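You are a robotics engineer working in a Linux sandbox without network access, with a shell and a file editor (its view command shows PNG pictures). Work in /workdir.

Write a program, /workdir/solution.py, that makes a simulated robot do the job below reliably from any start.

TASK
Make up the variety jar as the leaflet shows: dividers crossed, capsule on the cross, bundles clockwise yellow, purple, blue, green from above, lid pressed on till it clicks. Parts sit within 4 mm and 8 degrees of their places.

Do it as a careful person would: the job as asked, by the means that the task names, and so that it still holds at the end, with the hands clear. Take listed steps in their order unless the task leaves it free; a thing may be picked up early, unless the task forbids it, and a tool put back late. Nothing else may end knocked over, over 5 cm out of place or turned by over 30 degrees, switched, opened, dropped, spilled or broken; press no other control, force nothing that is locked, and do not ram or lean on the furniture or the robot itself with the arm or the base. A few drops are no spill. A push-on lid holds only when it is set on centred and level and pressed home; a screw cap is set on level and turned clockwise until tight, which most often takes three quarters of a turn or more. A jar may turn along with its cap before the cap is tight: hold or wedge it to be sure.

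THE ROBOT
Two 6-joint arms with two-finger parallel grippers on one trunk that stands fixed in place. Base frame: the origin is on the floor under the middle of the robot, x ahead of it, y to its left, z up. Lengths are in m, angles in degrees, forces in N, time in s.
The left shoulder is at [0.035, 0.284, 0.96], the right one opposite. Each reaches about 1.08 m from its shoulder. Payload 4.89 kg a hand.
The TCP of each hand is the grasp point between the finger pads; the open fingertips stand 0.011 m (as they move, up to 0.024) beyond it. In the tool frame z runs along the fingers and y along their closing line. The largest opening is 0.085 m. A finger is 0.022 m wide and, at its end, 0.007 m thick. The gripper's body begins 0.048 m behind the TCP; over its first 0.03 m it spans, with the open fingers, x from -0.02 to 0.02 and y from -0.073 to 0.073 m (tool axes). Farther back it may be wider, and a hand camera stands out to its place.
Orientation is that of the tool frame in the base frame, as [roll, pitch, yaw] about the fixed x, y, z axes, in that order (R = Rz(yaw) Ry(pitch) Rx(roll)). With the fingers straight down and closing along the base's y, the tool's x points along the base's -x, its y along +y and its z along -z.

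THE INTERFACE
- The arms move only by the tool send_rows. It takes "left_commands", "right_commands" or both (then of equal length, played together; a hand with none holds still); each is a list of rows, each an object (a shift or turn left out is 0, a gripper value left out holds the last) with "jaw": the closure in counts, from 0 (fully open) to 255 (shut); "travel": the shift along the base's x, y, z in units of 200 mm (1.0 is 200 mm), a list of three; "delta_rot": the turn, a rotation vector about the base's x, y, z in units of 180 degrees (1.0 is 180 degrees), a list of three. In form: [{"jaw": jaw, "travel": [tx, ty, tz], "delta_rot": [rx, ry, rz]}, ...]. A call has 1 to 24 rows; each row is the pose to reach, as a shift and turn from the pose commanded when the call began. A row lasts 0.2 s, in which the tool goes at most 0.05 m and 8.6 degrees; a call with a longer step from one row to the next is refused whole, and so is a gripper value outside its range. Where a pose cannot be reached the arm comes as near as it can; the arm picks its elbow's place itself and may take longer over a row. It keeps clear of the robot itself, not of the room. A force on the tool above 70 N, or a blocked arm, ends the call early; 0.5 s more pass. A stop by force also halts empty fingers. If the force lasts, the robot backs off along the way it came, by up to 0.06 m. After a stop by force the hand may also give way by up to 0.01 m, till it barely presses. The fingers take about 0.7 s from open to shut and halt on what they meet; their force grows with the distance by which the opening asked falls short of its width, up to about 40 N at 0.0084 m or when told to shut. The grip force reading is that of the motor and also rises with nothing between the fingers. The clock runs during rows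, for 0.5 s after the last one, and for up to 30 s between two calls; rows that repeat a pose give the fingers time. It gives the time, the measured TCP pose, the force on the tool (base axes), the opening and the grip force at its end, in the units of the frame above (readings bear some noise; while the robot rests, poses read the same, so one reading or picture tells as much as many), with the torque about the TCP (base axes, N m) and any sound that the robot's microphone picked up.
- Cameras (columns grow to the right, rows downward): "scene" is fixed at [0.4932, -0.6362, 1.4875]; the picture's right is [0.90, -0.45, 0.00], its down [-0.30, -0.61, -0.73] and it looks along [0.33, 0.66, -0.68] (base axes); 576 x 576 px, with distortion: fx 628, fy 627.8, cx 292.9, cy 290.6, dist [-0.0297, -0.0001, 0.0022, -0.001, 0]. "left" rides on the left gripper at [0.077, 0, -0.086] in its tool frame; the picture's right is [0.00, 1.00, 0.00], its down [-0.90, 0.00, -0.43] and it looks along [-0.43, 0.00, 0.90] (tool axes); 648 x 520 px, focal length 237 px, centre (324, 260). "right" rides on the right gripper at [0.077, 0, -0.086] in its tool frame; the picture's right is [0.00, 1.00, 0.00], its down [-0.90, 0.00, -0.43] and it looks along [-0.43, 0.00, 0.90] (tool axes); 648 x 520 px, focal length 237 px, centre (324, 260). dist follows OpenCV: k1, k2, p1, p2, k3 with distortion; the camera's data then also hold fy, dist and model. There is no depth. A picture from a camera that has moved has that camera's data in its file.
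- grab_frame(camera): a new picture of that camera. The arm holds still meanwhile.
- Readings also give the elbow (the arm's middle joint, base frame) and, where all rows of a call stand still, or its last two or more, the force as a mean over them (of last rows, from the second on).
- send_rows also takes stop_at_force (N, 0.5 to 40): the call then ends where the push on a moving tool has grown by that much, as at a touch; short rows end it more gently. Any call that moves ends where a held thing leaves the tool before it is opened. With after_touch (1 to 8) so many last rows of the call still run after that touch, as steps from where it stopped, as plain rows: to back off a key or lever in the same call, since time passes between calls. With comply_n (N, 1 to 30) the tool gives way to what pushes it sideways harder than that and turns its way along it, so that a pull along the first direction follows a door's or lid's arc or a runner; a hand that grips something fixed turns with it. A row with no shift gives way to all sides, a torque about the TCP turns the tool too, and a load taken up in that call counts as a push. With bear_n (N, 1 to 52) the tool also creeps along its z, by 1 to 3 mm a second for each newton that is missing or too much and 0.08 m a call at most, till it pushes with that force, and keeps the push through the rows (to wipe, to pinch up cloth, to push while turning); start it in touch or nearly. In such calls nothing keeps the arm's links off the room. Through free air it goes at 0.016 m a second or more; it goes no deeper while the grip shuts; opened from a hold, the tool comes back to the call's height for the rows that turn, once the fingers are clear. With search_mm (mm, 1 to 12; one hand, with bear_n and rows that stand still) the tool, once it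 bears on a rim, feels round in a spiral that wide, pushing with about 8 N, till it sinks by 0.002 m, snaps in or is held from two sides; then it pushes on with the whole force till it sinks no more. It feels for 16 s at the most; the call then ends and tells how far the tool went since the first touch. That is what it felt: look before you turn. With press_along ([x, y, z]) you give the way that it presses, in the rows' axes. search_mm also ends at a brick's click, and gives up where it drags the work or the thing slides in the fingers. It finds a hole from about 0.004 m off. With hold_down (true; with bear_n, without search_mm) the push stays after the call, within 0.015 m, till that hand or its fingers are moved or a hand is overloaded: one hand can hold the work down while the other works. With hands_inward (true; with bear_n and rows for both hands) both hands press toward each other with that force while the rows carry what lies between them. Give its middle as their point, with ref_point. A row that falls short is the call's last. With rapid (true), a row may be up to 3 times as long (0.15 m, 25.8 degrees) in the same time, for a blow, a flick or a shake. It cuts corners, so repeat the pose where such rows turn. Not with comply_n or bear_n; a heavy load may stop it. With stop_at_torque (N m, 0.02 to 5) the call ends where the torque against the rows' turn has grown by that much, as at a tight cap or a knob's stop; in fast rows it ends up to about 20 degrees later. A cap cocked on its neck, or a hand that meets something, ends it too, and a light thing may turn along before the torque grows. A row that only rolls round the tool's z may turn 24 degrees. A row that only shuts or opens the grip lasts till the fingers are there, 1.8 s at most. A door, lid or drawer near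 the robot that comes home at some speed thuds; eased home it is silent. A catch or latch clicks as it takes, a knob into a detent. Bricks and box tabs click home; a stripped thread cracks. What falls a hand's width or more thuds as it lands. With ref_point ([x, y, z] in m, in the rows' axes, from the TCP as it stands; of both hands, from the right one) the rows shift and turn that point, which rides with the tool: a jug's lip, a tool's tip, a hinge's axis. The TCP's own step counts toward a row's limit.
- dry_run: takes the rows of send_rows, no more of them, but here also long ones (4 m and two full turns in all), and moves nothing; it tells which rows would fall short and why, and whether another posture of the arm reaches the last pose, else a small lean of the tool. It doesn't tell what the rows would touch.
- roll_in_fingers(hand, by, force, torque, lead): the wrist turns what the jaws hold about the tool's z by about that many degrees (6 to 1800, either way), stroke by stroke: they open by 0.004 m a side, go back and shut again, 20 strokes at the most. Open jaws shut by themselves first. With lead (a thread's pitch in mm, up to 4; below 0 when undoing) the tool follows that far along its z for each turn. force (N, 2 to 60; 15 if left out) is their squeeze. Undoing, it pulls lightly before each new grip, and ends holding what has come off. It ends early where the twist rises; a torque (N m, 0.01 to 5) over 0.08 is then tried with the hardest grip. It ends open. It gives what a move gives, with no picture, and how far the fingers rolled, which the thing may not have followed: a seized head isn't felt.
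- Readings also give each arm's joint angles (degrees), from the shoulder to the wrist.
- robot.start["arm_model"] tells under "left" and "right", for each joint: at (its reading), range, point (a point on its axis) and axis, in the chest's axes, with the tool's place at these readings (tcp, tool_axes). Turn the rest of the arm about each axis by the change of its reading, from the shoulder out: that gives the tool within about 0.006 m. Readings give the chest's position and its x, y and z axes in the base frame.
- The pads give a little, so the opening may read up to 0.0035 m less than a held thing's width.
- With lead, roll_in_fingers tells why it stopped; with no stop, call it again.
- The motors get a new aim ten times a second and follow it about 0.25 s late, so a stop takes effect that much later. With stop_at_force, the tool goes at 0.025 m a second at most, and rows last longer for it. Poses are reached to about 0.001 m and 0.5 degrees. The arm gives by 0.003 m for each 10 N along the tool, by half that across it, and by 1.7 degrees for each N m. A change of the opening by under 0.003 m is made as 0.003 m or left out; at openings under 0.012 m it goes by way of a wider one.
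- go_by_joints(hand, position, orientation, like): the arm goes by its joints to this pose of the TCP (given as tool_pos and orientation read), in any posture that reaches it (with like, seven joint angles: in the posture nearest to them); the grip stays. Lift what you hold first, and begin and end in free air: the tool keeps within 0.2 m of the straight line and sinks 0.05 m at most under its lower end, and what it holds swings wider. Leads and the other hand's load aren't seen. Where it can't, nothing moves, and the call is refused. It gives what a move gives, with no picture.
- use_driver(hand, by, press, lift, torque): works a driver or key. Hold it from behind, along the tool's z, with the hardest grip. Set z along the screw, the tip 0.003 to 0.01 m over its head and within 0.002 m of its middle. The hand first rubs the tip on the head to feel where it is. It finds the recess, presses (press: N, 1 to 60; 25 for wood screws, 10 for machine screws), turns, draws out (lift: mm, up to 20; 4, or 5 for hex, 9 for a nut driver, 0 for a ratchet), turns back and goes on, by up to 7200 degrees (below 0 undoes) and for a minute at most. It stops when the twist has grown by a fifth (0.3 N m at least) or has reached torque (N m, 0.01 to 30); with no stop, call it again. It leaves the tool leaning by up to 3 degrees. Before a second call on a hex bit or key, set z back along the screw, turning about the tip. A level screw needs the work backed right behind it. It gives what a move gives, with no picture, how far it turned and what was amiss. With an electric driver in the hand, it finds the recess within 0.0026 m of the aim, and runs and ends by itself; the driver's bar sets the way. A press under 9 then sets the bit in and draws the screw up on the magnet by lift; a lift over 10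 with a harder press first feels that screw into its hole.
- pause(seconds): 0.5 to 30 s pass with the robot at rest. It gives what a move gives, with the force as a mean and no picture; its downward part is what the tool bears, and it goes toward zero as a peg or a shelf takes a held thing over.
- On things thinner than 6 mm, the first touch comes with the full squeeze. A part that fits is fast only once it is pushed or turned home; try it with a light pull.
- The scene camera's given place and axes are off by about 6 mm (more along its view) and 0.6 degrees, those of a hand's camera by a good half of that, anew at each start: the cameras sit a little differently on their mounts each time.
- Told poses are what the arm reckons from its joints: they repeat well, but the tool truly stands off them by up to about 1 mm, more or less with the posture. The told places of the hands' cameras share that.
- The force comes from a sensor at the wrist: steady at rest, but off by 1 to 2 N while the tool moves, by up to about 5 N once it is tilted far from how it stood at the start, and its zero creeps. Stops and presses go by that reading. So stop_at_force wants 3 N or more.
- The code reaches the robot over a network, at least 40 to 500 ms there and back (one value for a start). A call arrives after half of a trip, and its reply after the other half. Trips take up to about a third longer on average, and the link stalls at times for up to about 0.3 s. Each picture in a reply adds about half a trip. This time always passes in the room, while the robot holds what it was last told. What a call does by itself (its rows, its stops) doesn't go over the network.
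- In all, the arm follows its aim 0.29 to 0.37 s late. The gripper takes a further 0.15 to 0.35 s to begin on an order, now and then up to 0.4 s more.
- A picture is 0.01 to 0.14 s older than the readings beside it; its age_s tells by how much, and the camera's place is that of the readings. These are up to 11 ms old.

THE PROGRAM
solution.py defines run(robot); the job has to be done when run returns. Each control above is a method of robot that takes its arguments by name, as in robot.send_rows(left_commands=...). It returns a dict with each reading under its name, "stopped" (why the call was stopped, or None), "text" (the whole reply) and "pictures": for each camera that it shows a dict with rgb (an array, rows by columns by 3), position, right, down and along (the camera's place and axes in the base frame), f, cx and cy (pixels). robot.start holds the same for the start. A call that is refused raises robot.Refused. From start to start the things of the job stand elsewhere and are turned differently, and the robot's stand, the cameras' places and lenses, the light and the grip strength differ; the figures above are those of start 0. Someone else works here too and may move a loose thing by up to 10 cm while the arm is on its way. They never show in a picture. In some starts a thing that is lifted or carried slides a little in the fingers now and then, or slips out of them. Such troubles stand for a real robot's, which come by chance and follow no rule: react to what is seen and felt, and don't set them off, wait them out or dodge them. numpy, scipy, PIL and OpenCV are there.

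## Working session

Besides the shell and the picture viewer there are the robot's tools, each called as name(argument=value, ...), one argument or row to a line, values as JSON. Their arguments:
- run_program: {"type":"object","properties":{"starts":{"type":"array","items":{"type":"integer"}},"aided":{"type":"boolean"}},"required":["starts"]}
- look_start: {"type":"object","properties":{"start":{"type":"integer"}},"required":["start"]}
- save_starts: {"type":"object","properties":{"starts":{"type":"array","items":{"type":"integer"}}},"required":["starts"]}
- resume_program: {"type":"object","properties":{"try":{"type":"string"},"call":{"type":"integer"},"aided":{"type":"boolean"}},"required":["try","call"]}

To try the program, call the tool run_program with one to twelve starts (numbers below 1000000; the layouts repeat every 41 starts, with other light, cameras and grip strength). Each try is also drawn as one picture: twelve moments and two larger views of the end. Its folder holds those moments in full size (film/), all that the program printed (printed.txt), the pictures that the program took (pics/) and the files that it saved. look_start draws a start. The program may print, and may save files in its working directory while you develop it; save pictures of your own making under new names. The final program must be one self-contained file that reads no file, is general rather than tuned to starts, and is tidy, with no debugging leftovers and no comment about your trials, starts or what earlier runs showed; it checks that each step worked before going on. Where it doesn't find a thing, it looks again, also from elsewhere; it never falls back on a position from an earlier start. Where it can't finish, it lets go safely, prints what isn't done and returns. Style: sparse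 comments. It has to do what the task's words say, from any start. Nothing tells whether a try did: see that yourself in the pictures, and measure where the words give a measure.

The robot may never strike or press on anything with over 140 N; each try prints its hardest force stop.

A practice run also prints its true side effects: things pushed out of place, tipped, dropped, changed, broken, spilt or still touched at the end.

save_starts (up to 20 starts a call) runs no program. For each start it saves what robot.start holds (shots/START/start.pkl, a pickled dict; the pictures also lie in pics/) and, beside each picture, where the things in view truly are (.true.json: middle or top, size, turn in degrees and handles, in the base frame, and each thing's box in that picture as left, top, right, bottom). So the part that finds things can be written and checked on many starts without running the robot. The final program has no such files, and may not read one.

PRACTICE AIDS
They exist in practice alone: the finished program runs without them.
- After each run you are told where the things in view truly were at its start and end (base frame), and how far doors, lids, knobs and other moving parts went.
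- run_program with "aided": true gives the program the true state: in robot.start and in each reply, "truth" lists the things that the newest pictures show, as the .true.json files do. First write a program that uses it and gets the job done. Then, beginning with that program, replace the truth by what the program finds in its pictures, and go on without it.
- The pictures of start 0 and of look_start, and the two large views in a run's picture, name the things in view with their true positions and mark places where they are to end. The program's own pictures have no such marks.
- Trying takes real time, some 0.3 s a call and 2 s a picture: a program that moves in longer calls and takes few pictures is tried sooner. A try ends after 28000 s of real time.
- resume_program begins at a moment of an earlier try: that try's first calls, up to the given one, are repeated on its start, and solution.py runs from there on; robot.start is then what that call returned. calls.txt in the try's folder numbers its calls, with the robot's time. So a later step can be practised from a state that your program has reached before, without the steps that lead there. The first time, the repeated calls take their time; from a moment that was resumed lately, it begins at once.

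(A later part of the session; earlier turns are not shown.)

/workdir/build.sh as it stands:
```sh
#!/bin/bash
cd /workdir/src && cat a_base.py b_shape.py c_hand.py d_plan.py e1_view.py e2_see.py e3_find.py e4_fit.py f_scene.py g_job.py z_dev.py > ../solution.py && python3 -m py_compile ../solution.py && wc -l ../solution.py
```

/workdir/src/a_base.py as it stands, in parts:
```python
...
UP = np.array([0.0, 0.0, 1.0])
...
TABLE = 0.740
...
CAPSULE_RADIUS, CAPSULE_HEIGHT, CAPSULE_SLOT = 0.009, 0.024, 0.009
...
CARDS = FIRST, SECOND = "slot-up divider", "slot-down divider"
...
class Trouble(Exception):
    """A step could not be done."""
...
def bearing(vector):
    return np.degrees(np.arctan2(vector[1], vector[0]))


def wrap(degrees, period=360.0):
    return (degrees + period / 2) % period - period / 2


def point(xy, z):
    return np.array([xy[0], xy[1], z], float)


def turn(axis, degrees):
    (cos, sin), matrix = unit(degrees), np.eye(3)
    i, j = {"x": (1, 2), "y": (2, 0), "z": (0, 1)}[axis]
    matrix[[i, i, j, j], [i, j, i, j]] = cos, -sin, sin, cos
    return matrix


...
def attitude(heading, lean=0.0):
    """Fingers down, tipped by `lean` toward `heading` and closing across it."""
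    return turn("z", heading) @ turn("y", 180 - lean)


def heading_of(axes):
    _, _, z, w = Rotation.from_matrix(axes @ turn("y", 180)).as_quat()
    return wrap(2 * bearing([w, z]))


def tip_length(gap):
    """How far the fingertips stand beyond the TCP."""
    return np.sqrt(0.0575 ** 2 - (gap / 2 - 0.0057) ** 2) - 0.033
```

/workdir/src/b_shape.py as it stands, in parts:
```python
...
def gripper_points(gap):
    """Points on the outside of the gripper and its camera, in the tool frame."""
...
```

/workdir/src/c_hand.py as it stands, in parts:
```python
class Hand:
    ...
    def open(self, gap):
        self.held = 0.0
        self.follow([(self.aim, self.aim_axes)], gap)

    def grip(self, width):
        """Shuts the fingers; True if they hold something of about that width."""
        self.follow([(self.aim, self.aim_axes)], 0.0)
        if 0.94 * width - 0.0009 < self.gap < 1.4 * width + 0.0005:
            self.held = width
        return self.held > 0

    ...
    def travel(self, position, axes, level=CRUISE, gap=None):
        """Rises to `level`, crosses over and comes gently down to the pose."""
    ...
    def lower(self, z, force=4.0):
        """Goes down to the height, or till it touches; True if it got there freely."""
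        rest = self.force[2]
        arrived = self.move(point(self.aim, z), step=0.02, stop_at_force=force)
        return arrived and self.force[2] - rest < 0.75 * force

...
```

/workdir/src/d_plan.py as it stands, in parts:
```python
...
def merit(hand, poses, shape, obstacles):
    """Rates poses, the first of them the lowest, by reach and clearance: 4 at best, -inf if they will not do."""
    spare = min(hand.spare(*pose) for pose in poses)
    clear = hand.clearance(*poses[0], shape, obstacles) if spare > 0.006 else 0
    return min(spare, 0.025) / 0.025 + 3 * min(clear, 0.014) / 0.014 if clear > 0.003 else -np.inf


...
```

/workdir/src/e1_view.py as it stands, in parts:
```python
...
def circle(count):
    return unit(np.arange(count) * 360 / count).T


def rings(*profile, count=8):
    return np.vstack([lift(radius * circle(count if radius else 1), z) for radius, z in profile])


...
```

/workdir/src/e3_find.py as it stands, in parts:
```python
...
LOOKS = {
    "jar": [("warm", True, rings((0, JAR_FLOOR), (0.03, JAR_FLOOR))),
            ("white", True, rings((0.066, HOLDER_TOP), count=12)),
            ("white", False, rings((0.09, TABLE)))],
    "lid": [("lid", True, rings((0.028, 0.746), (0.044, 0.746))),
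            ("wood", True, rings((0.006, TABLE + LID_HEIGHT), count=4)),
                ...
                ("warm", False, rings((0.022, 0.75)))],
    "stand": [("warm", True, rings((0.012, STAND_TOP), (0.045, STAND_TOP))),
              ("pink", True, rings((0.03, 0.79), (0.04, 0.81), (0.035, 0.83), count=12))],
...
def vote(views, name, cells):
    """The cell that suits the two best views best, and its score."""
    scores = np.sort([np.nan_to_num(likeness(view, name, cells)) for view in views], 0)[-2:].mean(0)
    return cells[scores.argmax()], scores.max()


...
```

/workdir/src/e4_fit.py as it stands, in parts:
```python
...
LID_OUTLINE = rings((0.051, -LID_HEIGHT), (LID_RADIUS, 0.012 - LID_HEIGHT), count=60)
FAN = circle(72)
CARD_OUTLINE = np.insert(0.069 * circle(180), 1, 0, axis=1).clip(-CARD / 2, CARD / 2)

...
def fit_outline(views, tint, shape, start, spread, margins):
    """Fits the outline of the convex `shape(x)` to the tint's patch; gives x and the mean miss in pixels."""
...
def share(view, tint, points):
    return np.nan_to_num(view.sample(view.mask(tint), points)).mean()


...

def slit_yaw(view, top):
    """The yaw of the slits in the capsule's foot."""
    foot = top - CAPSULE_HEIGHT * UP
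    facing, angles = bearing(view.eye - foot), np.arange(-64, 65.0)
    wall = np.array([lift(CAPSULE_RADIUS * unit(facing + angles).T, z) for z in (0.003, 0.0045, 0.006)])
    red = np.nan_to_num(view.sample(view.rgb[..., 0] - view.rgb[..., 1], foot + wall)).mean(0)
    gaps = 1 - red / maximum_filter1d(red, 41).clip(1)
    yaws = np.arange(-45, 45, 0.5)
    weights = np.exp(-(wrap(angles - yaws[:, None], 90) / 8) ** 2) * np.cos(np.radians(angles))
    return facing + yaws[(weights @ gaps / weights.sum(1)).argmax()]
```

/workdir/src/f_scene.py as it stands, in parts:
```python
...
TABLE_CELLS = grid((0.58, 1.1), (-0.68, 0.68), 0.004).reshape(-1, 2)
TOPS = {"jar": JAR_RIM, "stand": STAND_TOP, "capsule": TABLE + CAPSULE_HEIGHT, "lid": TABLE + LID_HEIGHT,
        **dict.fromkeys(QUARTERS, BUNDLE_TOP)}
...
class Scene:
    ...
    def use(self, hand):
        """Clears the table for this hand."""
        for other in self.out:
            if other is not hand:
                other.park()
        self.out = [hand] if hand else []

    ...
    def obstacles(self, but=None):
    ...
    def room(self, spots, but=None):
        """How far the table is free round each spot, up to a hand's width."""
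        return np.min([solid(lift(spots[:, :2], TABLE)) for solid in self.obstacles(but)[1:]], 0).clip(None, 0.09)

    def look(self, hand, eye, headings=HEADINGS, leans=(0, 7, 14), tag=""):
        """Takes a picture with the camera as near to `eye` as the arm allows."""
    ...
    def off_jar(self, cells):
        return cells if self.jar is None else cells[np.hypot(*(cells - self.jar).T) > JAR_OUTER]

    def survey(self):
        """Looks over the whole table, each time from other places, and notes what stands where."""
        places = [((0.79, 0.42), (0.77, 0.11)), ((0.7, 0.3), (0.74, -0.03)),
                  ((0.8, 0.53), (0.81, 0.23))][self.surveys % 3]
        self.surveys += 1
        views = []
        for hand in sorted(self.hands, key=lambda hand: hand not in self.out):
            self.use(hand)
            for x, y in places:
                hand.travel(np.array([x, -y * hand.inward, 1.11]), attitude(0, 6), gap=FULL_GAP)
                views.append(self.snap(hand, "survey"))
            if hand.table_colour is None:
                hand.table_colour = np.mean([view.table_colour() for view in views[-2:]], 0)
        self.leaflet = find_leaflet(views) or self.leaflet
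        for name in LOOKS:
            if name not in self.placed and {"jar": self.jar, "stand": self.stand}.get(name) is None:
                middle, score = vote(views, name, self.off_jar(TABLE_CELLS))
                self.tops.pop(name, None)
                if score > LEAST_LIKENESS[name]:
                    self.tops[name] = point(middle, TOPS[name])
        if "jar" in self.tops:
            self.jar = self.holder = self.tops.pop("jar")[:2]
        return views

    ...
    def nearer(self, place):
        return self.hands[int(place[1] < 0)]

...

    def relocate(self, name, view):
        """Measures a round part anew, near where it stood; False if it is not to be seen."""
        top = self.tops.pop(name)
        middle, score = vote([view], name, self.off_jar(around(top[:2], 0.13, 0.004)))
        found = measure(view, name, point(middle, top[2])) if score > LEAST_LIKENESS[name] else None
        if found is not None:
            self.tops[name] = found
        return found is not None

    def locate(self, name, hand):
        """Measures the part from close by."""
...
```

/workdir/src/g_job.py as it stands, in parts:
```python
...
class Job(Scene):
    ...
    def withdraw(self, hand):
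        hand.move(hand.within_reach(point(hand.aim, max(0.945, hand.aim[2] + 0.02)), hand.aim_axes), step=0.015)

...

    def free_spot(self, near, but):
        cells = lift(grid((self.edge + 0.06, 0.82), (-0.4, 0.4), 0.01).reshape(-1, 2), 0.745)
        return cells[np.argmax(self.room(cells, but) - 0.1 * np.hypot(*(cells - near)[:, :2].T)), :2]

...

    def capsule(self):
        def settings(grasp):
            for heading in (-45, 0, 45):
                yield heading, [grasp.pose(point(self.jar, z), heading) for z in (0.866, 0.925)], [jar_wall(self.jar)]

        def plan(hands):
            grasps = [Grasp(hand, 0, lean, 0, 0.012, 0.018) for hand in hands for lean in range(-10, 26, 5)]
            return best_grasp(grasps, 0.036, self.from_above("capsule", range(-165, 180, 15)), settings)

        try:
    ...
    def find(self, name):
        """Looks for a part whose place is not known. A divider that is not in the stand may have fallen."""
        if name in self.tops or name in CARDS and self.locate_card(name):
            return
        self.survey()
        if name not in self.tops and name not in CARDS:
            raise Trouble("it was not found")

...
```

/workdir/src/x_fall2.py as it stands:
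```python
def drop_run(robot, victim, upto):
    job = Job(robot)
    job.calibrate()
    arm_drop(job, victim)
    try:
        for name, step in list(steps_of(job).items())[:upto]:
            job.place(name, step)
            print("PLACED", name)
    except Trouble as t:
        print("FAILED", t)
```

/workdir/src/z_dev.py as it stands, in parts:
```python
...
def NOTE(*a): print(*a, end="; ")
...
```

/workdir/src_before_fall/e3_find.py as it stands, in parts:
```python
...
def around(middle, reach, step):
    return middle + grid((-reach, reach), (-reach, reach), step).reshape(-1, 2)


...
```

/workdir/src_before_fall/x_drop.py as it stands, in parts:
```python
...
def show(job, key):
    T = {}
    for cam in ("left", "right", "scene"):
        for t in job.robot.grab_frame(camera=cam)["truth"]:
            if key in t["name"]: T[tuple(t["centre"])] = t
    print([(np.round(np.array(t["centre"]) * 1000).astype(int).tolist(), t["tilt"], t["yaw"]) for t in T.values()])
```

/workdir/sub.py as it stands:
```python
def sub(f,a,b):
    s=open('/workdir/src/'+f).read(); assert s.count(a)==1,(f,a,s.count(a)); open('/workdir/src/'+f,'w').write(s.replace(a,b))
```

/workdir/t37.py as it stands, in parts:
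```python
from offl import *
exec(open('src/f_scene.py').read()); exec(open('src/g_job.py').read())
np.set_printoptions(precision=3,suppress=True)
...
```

View /workdir/v/a.png

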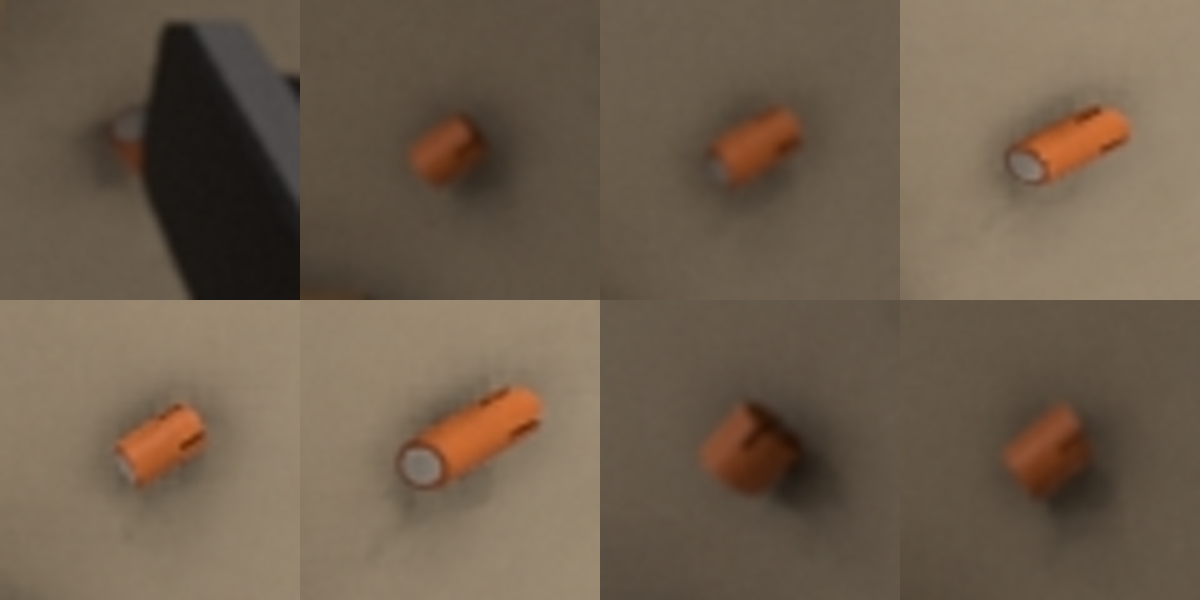

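```bash
cd /workdir && rm -rf src_before_caps && cp -r src src_before_caps && python3 - <<'E'
from sub import sub
sub('e3_find.py','''    "stand": [(''','''    "fallen capsule": [("orange", True, rings((0.004, TABLE + CAPSULE_RADIUS), count=4)),
                       ("warm", False, rings((0.028, TABLE + CAPSULE_RADIUS)))],
    "stand": [(''')
sub('f_scene.py','        for name in LOOKS:\n','        for name in TOPS:\n')
sub('e4_fit.py','''FAN = circle(72)
''','''CAPSULE_OUTLINE = rings((CAPSULE_RADIUS, -CAPSULE_HEIGHT / 2), (CAPSULE_RADIUS, CAPSULE_HEIGHT / 2), count=16)
FAN = circle(72)
''')
sub('e4_fit.py','''def slit_yaw(view, top):''','''def fit_capsule(views, near):
    """The middle of a capsule that lies or stands there, and the way to its white end; None if it does not show."""
    def axes(x):
        return turn("z", x[3]) @ turn("y", x[4])

    starts = [[*near, TABLE + CAPSULE_HEIGHT / 2, 0, 0]] + [[*near, TABLE + CAPSULE_RADIUS, a, 90] for a in (0, 60, 120)]
    x, miss = min((fit_outline(views, "orange", lambda x: x[:3] + CAPSULE_OUTLINE @ axes(x).T, start,
                               np.array([0.01, 0.01, 0.001, 30, 0.1]), (16, 5, 2.5)) for start in starts),
                  key=lambda fit: fit[1])
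    end = np.sign(axes(x)[:, 2] @ (views[-1].eye - x[:3]))
    face = x[:3] + rings((0.002, end * CAPSULE_HEIGHT / 2)) @ axes(x).T
    NOTE("fitc %.2f %.2f" % (miss, share(views[-1], "orange", face)))  # dev
    return (x[:3], end * axes(x)[:, 2] * (1 if share(views[-1], "orange", face) < 0.5 else -1)) if miss < 1.2 else None


def slit_yaw(view, top):''')
sub('f_scene.py','''    def relocate(self, name, view):''','''    def sight_capsule(self, spot):
        """The middle of a fallen capsule and the way to its top, seen from above and from one end."""
        hand, views, aside = self.nearer(spot), [], np.zeros(2)
        for _ in range(2):
            views.append(self.look(hand, point(spot + aside, 1.025), tag="lying"))
            spot = vote(views, "fallen capsule", self.off_jar(around(spot, 0.05, 0.003)))[0]
            found = fit_capsule(views, spot)
            if found is None:
                raise Trouble("it was not found")
            aside = 0.16 * found[1][:2] * np.sign(found[1][:2] @ (hand.base[:2] - spot))
        return found

    def relocate(self, name, view):''')
sub('g_job.py','''    def capsule(self):
''','''    def turn_capsule(self, middle, axis):
        """Sets a fallen capsule down in the open, as near to upright as one hold allows; gives the spot."""
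        spot, solids, options = point(self.free_spot(middle), TABLE + 0.025), self.obstacles(), [(-np.inf,)]

        def holds(hand, centre, headings):
            for heading, lean in itertools.product(headings, range(-45, 46, 15)):
                axes = attitude(heading, lean)
                beyond = (0.011 * abs(axes[2, 0]) - 0.006) / axes[2, 2]
                pose = centre + (beyond - tip_length(2 * CAPSULE_RADIUS)) * axes[:, 2], axes
                score = merit(hand, [pose, (pose[0] + 0.1 * UP, axes)], gripper_points(0.04), solids)
                yield score - abs(lean) / 60 - abs(heading) / 400, lean, pose

        for hand in self.hands:
            takings = holds(hand, middle, wrap(bearing(axis) + np.arange(0, 360, 30 if axis[2] < -0.5 else 90)))
            for taking, setting in itertools.product(takings, holds(hand, spot, range(-150, 151, 30))):
                if abs(taking[1] - setting[1]) in (0, 90):
                    way = setting[2][1] @ taking[2][1].T @ axis
                    options.append((taking[0] + setting[0] + 20 * way[2] - 4 * way[0], hand, taking[2], setting[2]))
        best = max(options, key=lambda option: option[0])
        if best[0] == -np.inf:
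            raise Trouble("it lies out of reach")
        _, hand, self.origin, goal = best
        NOTE("%.0f %.0f" % tuple(middle[:2] * 1000), np.round(axis, 1), hand.side, "h%.0f" % heading_of(self.origin[1]), np.round(self.origin[1][:, 2], 1), "h%.0f" % heading_of(goal[1]), np.round(goal[1][:, 2], 1), spot[:2])  # dev
        self.use(hand)
        hand.travel(*self.origin, gap=0.04)
        if not hand.grip(2 * CAPSULE_RADIUS):
            hand.open(0.04)
            raise Trouble("the fingers missed it")
        hand.travel(*goal)
        hand.lower(goal[0][2] - 0.019, 3)
        hand.open(0.04)
        self.withdraw(hand)
        return spot[:2]

    def recover_capsule(self, views):
        """Finds the capsule however it lies, and stands it on its foot."""
        if "capsule" in self.tops:
            with suppress(Trouble):
                return self.locate("capsule", self.nearer(self.tops["capsule"]))
        spot, score = vote(views, "fallen capsule", TABLE_CELLS[self.room(TABLE_CELLS) > 0])
        NOTE("cand %.2f" % score, spot)  # dev
        for _ in range(5 if score > 0.25 else 0):
            middle, axis = self.sight_capsule(spot)
            if axis[2] > 0.5:
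                self.tops["capsule"] = point(middle, TOPS["capsule"])
                return
            spot = self.turn_capsule(middle, axis)

    def capsule(self):
''')
sub('g_job.py','''        self.survey()
        if name not in self.tops and name not in CARDS:''','''        views = self.survey()
        if name == "capsule":
            self.recover_capsule(views)
        if name not in self.tops and name not in CARDS:''')
sub('g_job.py','def free_spot(self, near, but):','def free_spot(self, near, but=None):')
E
./xb.sh < <(cat src/x_drop.py src/x_fall2.py; echo 'def run(robot): drop_run(robot, "capsule", 3)'); grep -n "self.room(\|def room" src/*.py | head -3
```

```text
src/f_scene.py:59:    def room(self, spots, but=None):
src/g_job.py:136:            way = max(ways, key=lambda way: self.room(way).min() + self.room(way).mean() - 0.05 * np.ptp(way[:, 1]))
src/g_job.py:137:            if self.room(way).min() < 0.04:
```

run_program(
  starts=[142,144,145,146,147,148],
  aided=true,
)

```text
start 142: the program ran to its end; ended at 508 s after 209 calls; force stops 0; side effects: none; picture: runs/088_start142/film.png
truly, at the start (base frame, m): slotted divider middle [0.832, 0.372, 0.798], turned -111.0 degrees; slotted divider middle [0.888, 0.351, 0.798], turned -111.0 degrees; drying capsule middle [0.914, 0.074, 0.752], turned 32.0 degrees; small bundle middle [0.935, -0.319, 0.799], turned -73.0 degrees; small bundle middle [0.811, -0.291, 0.799], turned -61.0 degrees; small bundle middle [0.859, -0.367, 0.799], turned -49.0 degrees; small bundle middle [0.887, -0.243, 0.799], turned -37.0 degrees; knobbed copper lid middle [0.694, 0.284, 0.757], turned 155.0 degrees; variety jar middle [0.825, 0.08, 0.817], turned -90.0 degrees; divider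 stand middle [0.86, 0.361, 0.755], turned -111.0 degrees
truly, at the end (base frame, m): slotted divider middle [0.825, 0.08, 0.8], turned -90.0 degrees; slotted divider middle [0.825, 0.08, 0.8], turned -180.0 degrees; small bundle middle [0.935, -0.319, 0.799], turned -73.0 degrees; small bundle middle [0.811, -0.291, 0.799], turned -61.0 degrees; small bundle middle [0.859, -0.367, 0.799], turned -49.0 degrees; small bundle middle [0.887, -0.243, 0.799], turned -37.0 degrees; knobbed copper lid middle [0.694, 0.284, 0.757], turned 155.0 degrees; variety jar middle [0.825, 0.08, 0.817], turned -90.0 degrees; leaflet middle [1.143, 0.071, 0.873], turned -103.0 degrees; divider stand middle [0.86, 0.361, 0.755], turned -111.0 degrees
PLACED slot-up divider
mesh 5; PLACED slot-down divider
left -20 5 29 0.0075 0.018; DROP 0.77; capsule: it slipped out of the fingers
cand 0.25 [0.692 0.224]; capsule: it was not found
cand 0.30 [0.7   0.232]; fitc 2.54 0.45; capsule: it was not found
cand 0.33 [0.656 0.324]; fitc 2.95 0.28; capsule: it was not found
cand 0.29 [0.652 0.32 ]; fitc 2.83 0.67; capsule: it was not found
cand 0.32 [0.696 0.232]; fitc 2.60 0.12; capsule: it was not found
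cand 0.26 [0.652 0.32 ]; fitc 2.71 0.50; capsule: it was not found
cand 0.29 [0.652 0.32 ]; fitc 2.75 0.26; capsule: it was not found
FAILED too many attempts

start 144: the program ran to its end; ended at 548 s after 215 calls; force stops 0; side effects: none; picture: runs/088_start144/film.png
truly, at the start (base frame, m): slotted divider middle [0.733, 0.323, 0.798], turned -118.0 degrees; slotted divider middle [0.786, 0.295, 0.798], turned -118.0 degrees; drying capsule middle [0.951, 0.11, 0.752], turned 59.0 degrees; small bundle middle [0.88, -0.321, 0.799], turned -96.0 degrees; small bundle middle [0.778, -0.246, 0.799], turned -84.0 degrees; small bundle middle [0.791, -0.335, 0.799], turned -72.0 degrees; small bundle middle [0.867, -0.232, 0.799], turned -60.0 degrees; knobbed copper lid middle [0.899, 0.578, 0.757], turned 137.0 degrees; bundle tray middle [0.829, -0.283, 0.748], turned -81.0 degrees; divider stand middle [0.759, 0.309, 0.755], turned -118.0 degrees; variety jar middle [0.825, 0.08, 0.817], turned -90.0 degrees
truly, at the end (base frame, m): slotted divider middle [0.826, 0.079, 0.8], turned -90.0 degrees; slotted divider middle [0.826, 0.079, 0.8], turned -180.0 degrees; drying capsule middle [0.858, 0.108, 0.762], turned -89.0 degrees; small bundle middle [0.88, -0.321, 0.799], turned -96.0 degrees; small bundle middle [0.778, -0.246, 0.799], turned -84.0 degrees; small bundle middle [0.791, -0.335, 0.799], turned -72.0 degrees; small bundle middle [0.867, -0.232, 0.799], turned -60.0 degrees; knobbed copper lid middle [0.899, 0.578, 0.757], turned 137.0 degrees; variety jar middle [0.826, 0.08, 0.817], turned -90.0 degrees; leaflet middle [1.155, 0.034, 0.873], turned -84.0 degrees; divider stand middle [0.753, 0.312, 0.755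], turned -117.0 degrees
PLACED slot-up divider
   ! left stopped in row 3 (left hand): the held thing left the tool; th [0.777 0.299 0.894] 0.0 t 158.9
slot-down divider: it slipped out of the fingers
mesh 3; PLACED slot-down divider
DROP 0.68; capsule: it slipped out of the fingers
cand 0.33 [0.912 0.636]; fitc 2.58 0.69; capsule: it was not found
cand 0.12 [0.948 0.552]; capsule: it was not found
cand 0.27 [0.916 0.628]; fitc 2.70 0.28; capsule: it was not found
cand 0.37 [0.912 0.632]; fitc 2.69 0.36; capsule: it was not found
cand 0.21 [0.952 0.576]; capsule: it was not found
cand 0.21 [0.872 0.532]; capsule: it was not found
cand 0.41 [0.916 0.632]; fitc 2.61 0.28; capsule: it was not found
FAILED too many attempts

start 145: the program ran to its end; ended at 526 s after 222 calls; force stops 0; side effects: none; picture: runs/088_start145/film.png
truly, at the start (base frame, m): slotted divider middle [0.785, 0.274, 0.798], turned -105.0 degrees; slotted divider middle [0.843, 0.259, 0.798], turned -105.0 degrees; drying capsule middle [0.972, 0.146, 0.752], turned 91.0 degrees; small bundle middle [0.906, -0.418, 0.799], turned -89.0 degrees; small bundle middle [0.795, -0.356, 0.799], turned -77.0 degrees; small bundle middle [0.82, -0.443, 0.799], turned -65.0 degrees; small bundle middle [0.881, -0.331, 0.799], turned -53.0 degrees; knobbed copper lid middle [0.87, 0.465, 0.757], turned 159.0 degrees; bundle tray middle [0.85, -0.387, 0.748], turned -74.0 degrees
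truly, at the end (base frame, m): slotted divider middle [0.827, -0.02, 0.8], turned -90.0 degrees; slotted divider middle [0.827, -0.02, 0.8], turned -180.0 degrees; drying capsule middle [0.918, -0.039, 0.749], turned 157.0 degrees; small bundle middle [0.906, -0.418, 0.799], turned -89.0 degrees; small bundle middle [0.795, -0.356, 0.799], turned -77.0 degrees; small bundle middle [0.82, -0.443, 0.799], turned -65.0 degrees; small bundle middle [0.881, -0.331, 0.799], turned -53.0 degrees; knobbed copper lid middle [0.87, 0.465, 0.757], turned 159.0 degrees; variety jar middle [0.826, -0.02, 0.817], turned -90.0 degrees; leaflet middle [1.121, 0.103, 0.873], turned -89.0 degrees; bundle tray middle [0.85, -0.387, 0.748], turned -74.0 degrees; divider stand middle [0.808, 0.268, 0.755], turned -105.0 degrees
PLACED slot-up divider
mesh 3; PLACED slot-down divider
DROP 0.39; capsule: it slipped out of the fingers
cand 0.89 [ 0.92  -0.036]; fitc 0.58 0.43; fitc 0.44 0.85; capsule: it lies out of reach
cand 1.00 [ 0.92  -0.032]; fitc 0.64 0.33; fitc 0.51 0.99; capsule: it lies out of reach
cand 0.59 [ 0.92  -0.036]; fitc 0.60 0.29; fitc 0.47 0.90; capsule: it lies out of reach
cand 0.93 [ 0.92  -0.036]; fitc 0.59 0.43; fitc 0.44 0.84; capsule: it lies out of reach
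cand 1.00 [ 0.92  -0.036]; fitc 0.62 0.31; fitc 0.49 0.90; capsule: it lies out of reach
cand 0.57 [ 0.92  -0.036]; fitc 0.55 0.50; fitc 0.45 0.93; capsule: it lies out of reach
cand 0.91 [ 0.92  -0.036]; fitc 0.52 0.24; fitc 0.41 0.83; capsule: it lies out of reach
FAILED too many attempts

start 146: the program ran to its end; ended at 580 s after 238 calls; force stops 0; side effects: none; picture: runs/088_start146/film.png
truly, at the start (base frame, m): slotted divider middle [0.784, 0.393, 0.798], turned -99.0 degrees; slotted divider middle [0.843, 0.384, 0.798], turned -99.0 degrees; drying capsule middle [0.788, -0.005, 0.752], turned -43.0 degrees; small bundle middle [0.907, -0.326, 0.799], turned -115.0 degrees; small bundle middle [0.834, -0.222, 0.799], turned -103.0 degrees; small bundle middle [0.818, -0.31, 0.799], turned -91.0 degrees; small bundle middle [0.923, -0.237, 0.799], turned -79.0 degrees; knobbed copper lid middle [0.663, 0.377, 0.757], turned 14.0 degrees; variety jar middle [0.775, 0.08, 0.817], turned -90.0 degrees; bundle tray middle [0.87, -0.274, 0.748], turned -100.0 degrees
truly, at the end (base frame, m): slotted divider middle [0.775, 0.08, 0.8], turned -90.0 degrees; slotted divider middle [0.774, 0.08, 0.8], turned -180.0 degrees; drying capsule middle [0.97, -0.183, 0.749], turned 96.0 degrees; small bundle middle [0.905, -0.329, 0.799], turned -115.0 degrees; small bundle middle [0.832, -0.224, 0.799], turned -103.0 degrees; small bundle middle [0.816, -0.313, 0.799], turned -91.0 degrees; small bundle middle [0.921, -0.24, 0.799], turned -79.0 degrees; knobbed copper lid middle [0.663, 0.377, 0.757], turned 14.0 degrees; variety jar middle [0.775, 0.08, 0.817], turned -90.0 degrees; leaflet middle [1.053, 0.077, 0.873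], turned -86.0 degrees; bundle tray middle [0.869, -0.276, 0.748], turned -100.0 degrees; divider stand middle [0.807, 0.389, 0.755], turned -99.0 degrees
PLACED slot-up divider
mesh 3; PLACED slot-down divider
right 95 20 0 -0.0075 0.0182; DROP 0.38; capsule: it slipped out of the fingers
cand 1.00 [ 0.976 -0.184]; fitc 0.56 0.23; fitc 0.77 1.00; capsule: it lies out of reach
cand 1.00 [ 0.972 -0.184]; fitc 0.52 0.15; fitc 0.74 1.00; capsule: it lies out of reach
cand 1.00 [ 0.976 -0.184]; fitc 0.55 0.08; fitc 0.76 1.00; 969 -184 [ 0.  0. -1.] right h-55 [ 0.3 -0.4 -0.9] h0 [ 0.5  0.  -0.9] [ 0.814 -0.12 ]; capsule: something is in the way
cand 1.00 [ 0.976 -0.184]; fitc 0.40 0.05; fitc 0.75 0.00; capsule: it lies out of reach
cand 1.00 [ 0.976 -0.184]; fitc 0.46 0.12; fitc 0.73 1.00; 972 -184 [-0. -0. -1.] right h-57 [ 0.3 -0.4 -0.9] h0 [ 0.5  0.  -0.9] [ 0.814 -0.11 ]; capsule: something is in the way
cand 1.00 [ 0.976 -0.184]; fitc 0.39 0.08; fitc 0.70 1.00; capsule: it lies out of reach
cand 1.00 [ 0.976 -0.184]; fitc 0.34 0.03; fitc 0.68 1.00; 973 -183 [-0. -0. -1.] right h-54 [ 0.3 -0.4 -0.9] h0 [ 0.5  0.  -0.9] [ 0.814 -0.1  ]; capsule: something is in the way
FAILED too many attempts

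start 147: the program ran to its end; ended at 471 s after 194 calls; force stops 0; side effects: none; picture: runs/088_start147/film.png
truly, at the start (base frame, m): slotted divider middle [0.712, 0.238, 0.798], turned -103.0 degrees; slotted divider middle [0.771, 0.225, 0.798], turned -103.0 degrees; drying capsule middle [0.722, -0.149, 0.752], turned -57.0 degrees; small bundle middle [0.923, -0.402, 0.799], turned -73.0 degrees; small bundle middle [0.798, -0.375, 0.799], turned -61.0 degrees; small bundle middle [0.847, -0.451, 0.799], turned -49.0 degrees; small bundle middle [0.874, -0.326, 0.799], turned -37.0 degrees; knobbed copper lid middle [0.929, 0.481, 0.757], turned 44.0 degrees; divider stand middle [0.742, 0.231, 0.755], turned -103.0 degrees; variety jar middle [0.775, -0.02, 0.817], turned -90.0 degrees
truly, at the end (base frame, m): slotted divider middle [0.775, -0.02, 0.8], turned -90.0 degrees; slotted divider middle [0.776, -0.02, 0.8], turned -179.0 degrees; drying capsule middle [0.775, -0.02, 0.854], turned 0.0 degrees; small bundle middle [0.923, -0.402, 0.799], turned -73.0 degrees; small bundle middle [0.798, -0.375, 0.799], turned -61.0 degrees; small bundle middle [0.847, -0.451, 0.799], turned -49.0 degrees; small bundle middle [0.874, -0.326, 0.799], turned -37.0 degrees; knobbed copper lid middle [0.929, 0.481, 0.757], turned 44.0 degrees; variety jar middle [0.775, -0.02, 0.817], turned -90.0 degrees; leaflet middle [1.094, -0.019, 0.873], turned -85.0 degrees; divider stand middle [0.742, 0.231, 0.755], turned -103.0 degrees
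PLACED slot-up divider
mesh 4; PLACED slot-down divider
DROP 0.42; capsule: it slipped out of the fingers
cand 1.00 [ 0.724 -0.136]; fitc 0.50 0.49; fitc 0.36 0.88; 723 -135 [ 0.5  0.9 -0. ] right h-119 [ 0.2  0.4 -0.9] h0 [-0.5  0.  -0.9] [ 0.705 -0.17 ]; fitc 0.54 0.49; fitc 0.63 1.00; 704 -171 [ 0.  0. -1.] right h12 [ 0.7  0.1 -0.7] h-30 [-0.6  0.4 -0.7] [ 0.705 -0.17 ]; capsule: the fingers missed it
cand 1.00 [ 0.716 -0.168]; fitc 0.50 0.57; fitc 0.59 0.00; 716 -171 [-0.9  0.4  0. ] right h-27 [ 0.6 -0.3 -0.7] h-30 [-0.6  0.4 -0.7] [ 0.716 -0.18 ]; fitc 0.27 0.00; fitc 0.26 0.00; peck 0 [0. 0.] slide 2 sunk 10.8; PLACED capsule

start 148: the program ran to its end; ended at 365 s after 161 calls; force stops 0; side effects: none; picture: runs/088_start148/film.png
truly, at the start (base frame, m): slotted divider middle [0.789, 0.222, 0.798], turned -85.0 degrees; slotted divider middle [0.848, 0.227, 0.798], turned -85.0 degrees; drying capsule middle [0.847, 0.485, 0.752], turned 54.0 degrees; small bundle middle [0.767, -0.198, 0.799], turned -110.0 degrees; small bundle middle [0.685, -0.101, 0.799], turned -98.0 degrees; small bundle middle [0.678, -0.191, 0.799], turned -86.0 degrees; small bundle middle [0.775, -0.109, 0.799], turned -74.0 degrees; knobbed copper lid middle [0.951, 0.451, 0.757], turned 18.0 degrees; bundle tray middle [0.726, -0.15, 0.748], turned -95.0 degrees; variety jar middle [0.775, 0.08, 0.817], turned -90.0 degrees
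truly, at the end (base frame, m): slotted divider middle [0.774, 0.079, 0.8], turned 90.0 degrees; slotted divider middle [0.774, 0.079, 0.8], turned 0.0 degrees; drying capsule middle [0.774, 0.079, 0.854], turned 90.0 degrees; small bundle middle [0.767, -0.198, 0.799], turned -110.0 degrees; small bundle middle [0.685, -0.101, 0.799], turned -98.0 degrees; small bundle middle [0.678, -0.191, 0.799], turned -86.0 degrees; small bundle middle [0.775, -0.109, 0.799], turned -74.0 degrees; knobbed copper lid middle [0.951, 0.451, 0.757], turned 18.0 degrees; variety jar middle [0.775, 0.079, 0.817], turned -89.0 degrees; leaflet middle [1.033, 0.096, 0.873], turned -81.0 degrees; divider stand middle [0.818, 0.224, 0.755], turned -85.0 degrees; bundle tray middle [0.726, -0.15, 0.748], turned -95.0 degrees
PLACED slot-up divider
mesh 6; PLACED slot-down divider
DROP 0.28; capsule: it slipped out of the fingers
cand 1.00 [0.784 0.44 ]; fitc 0.40 0.53; fitc 0.55 0.00; 789 439 [-0.5  0.9  0. ] left h-59 [ 0.4 -0.6 -0.7] h-60 [-0.4  0.6 -0.7] [0.785 0.39 ]; fitc 0.41 0.00; fitc 0.57 0.00; peck 0 [0. 0.] slide 2 sunk 11.1; PLACED capsule
```

```bash
cd /workdir && ls && cat final.py && python3 final.py && wc -l solution.py && ls runs | tail -5
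```

```text
__pycache__
acc.py
build.sh
bun.py
bun2.py
c1.py
c2.py
c3.py
c4.py
c5.py
c6.py
calset.py
cap.py
cap2.py
cn.sh
dev.py
dev2.py
exp.py
fin.py
final.py
inp.py
lib0.py
low.py
marg.py
marg2.py
mont.py
offl.py
pics
res.py
runs
shots
sl.py
solution.py
solution_v085.py
src
src_before_caps
src_before_fall
start0
sub.py
summ.py
t.py
t1.py
t172.py
t2.py
t3.py
t37.py
t4.py
t5.py
t6.py
t7.py
t8.py
tcal.py
test_plan.py
tl.py
v
xb.sh
import re, py_compile
parts = "a_base b_shape c_hand d_plan e1_view e2_see e3_find e4_fit f_scene g_job".split()
s = "".join(open(f"src/{p}.py").read() for p in parts)
s = "".join(l for l in s.splitlines(True) if not l.rstrip().endswith("# dev"))
s = re.sub(r', tag="[a-z_]*"( \+ name)?', "", s)
s = re.sub(r'self\.snap\(hand, (tag|"[a-z_]+"( \+ name)?)\)', "self.snap(hand)", s)
s = s.replace('''        reply = self.robot.grab_frame(camera=hand.side)
        return View(reply["pictures"][hand.side], hand)
''', '''        return View(self.robot.grab_frame(camera=hand.side)["pictures"][hand.side], hand)
''')
s = s.rstrip() + "\n"
assert not re.search(r"\btag\b|NOTE|LOG\(|SAVE|truth|\bdev\b", s)
open("solution.py", "w").write(s)
py_compile.compile("solution.py", doraise=True)
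print(len(s.splitlines()), "lines")
for i, l in enumerate(s.splitlines(), 1):
    if len(l) > 120: print(i, len(l), l)
1556 lines
776 121     starts = [[*near, TABLE + CAPSULE_HEIGHT / 2, 0, 0]] + [[*near, TABLE + CAPSULE_RADIUS, a, 90] for a in (0, 60, 120)]
1556 solution.py
088_start144
088_start145
088_start146
088_start147
088_start148
```

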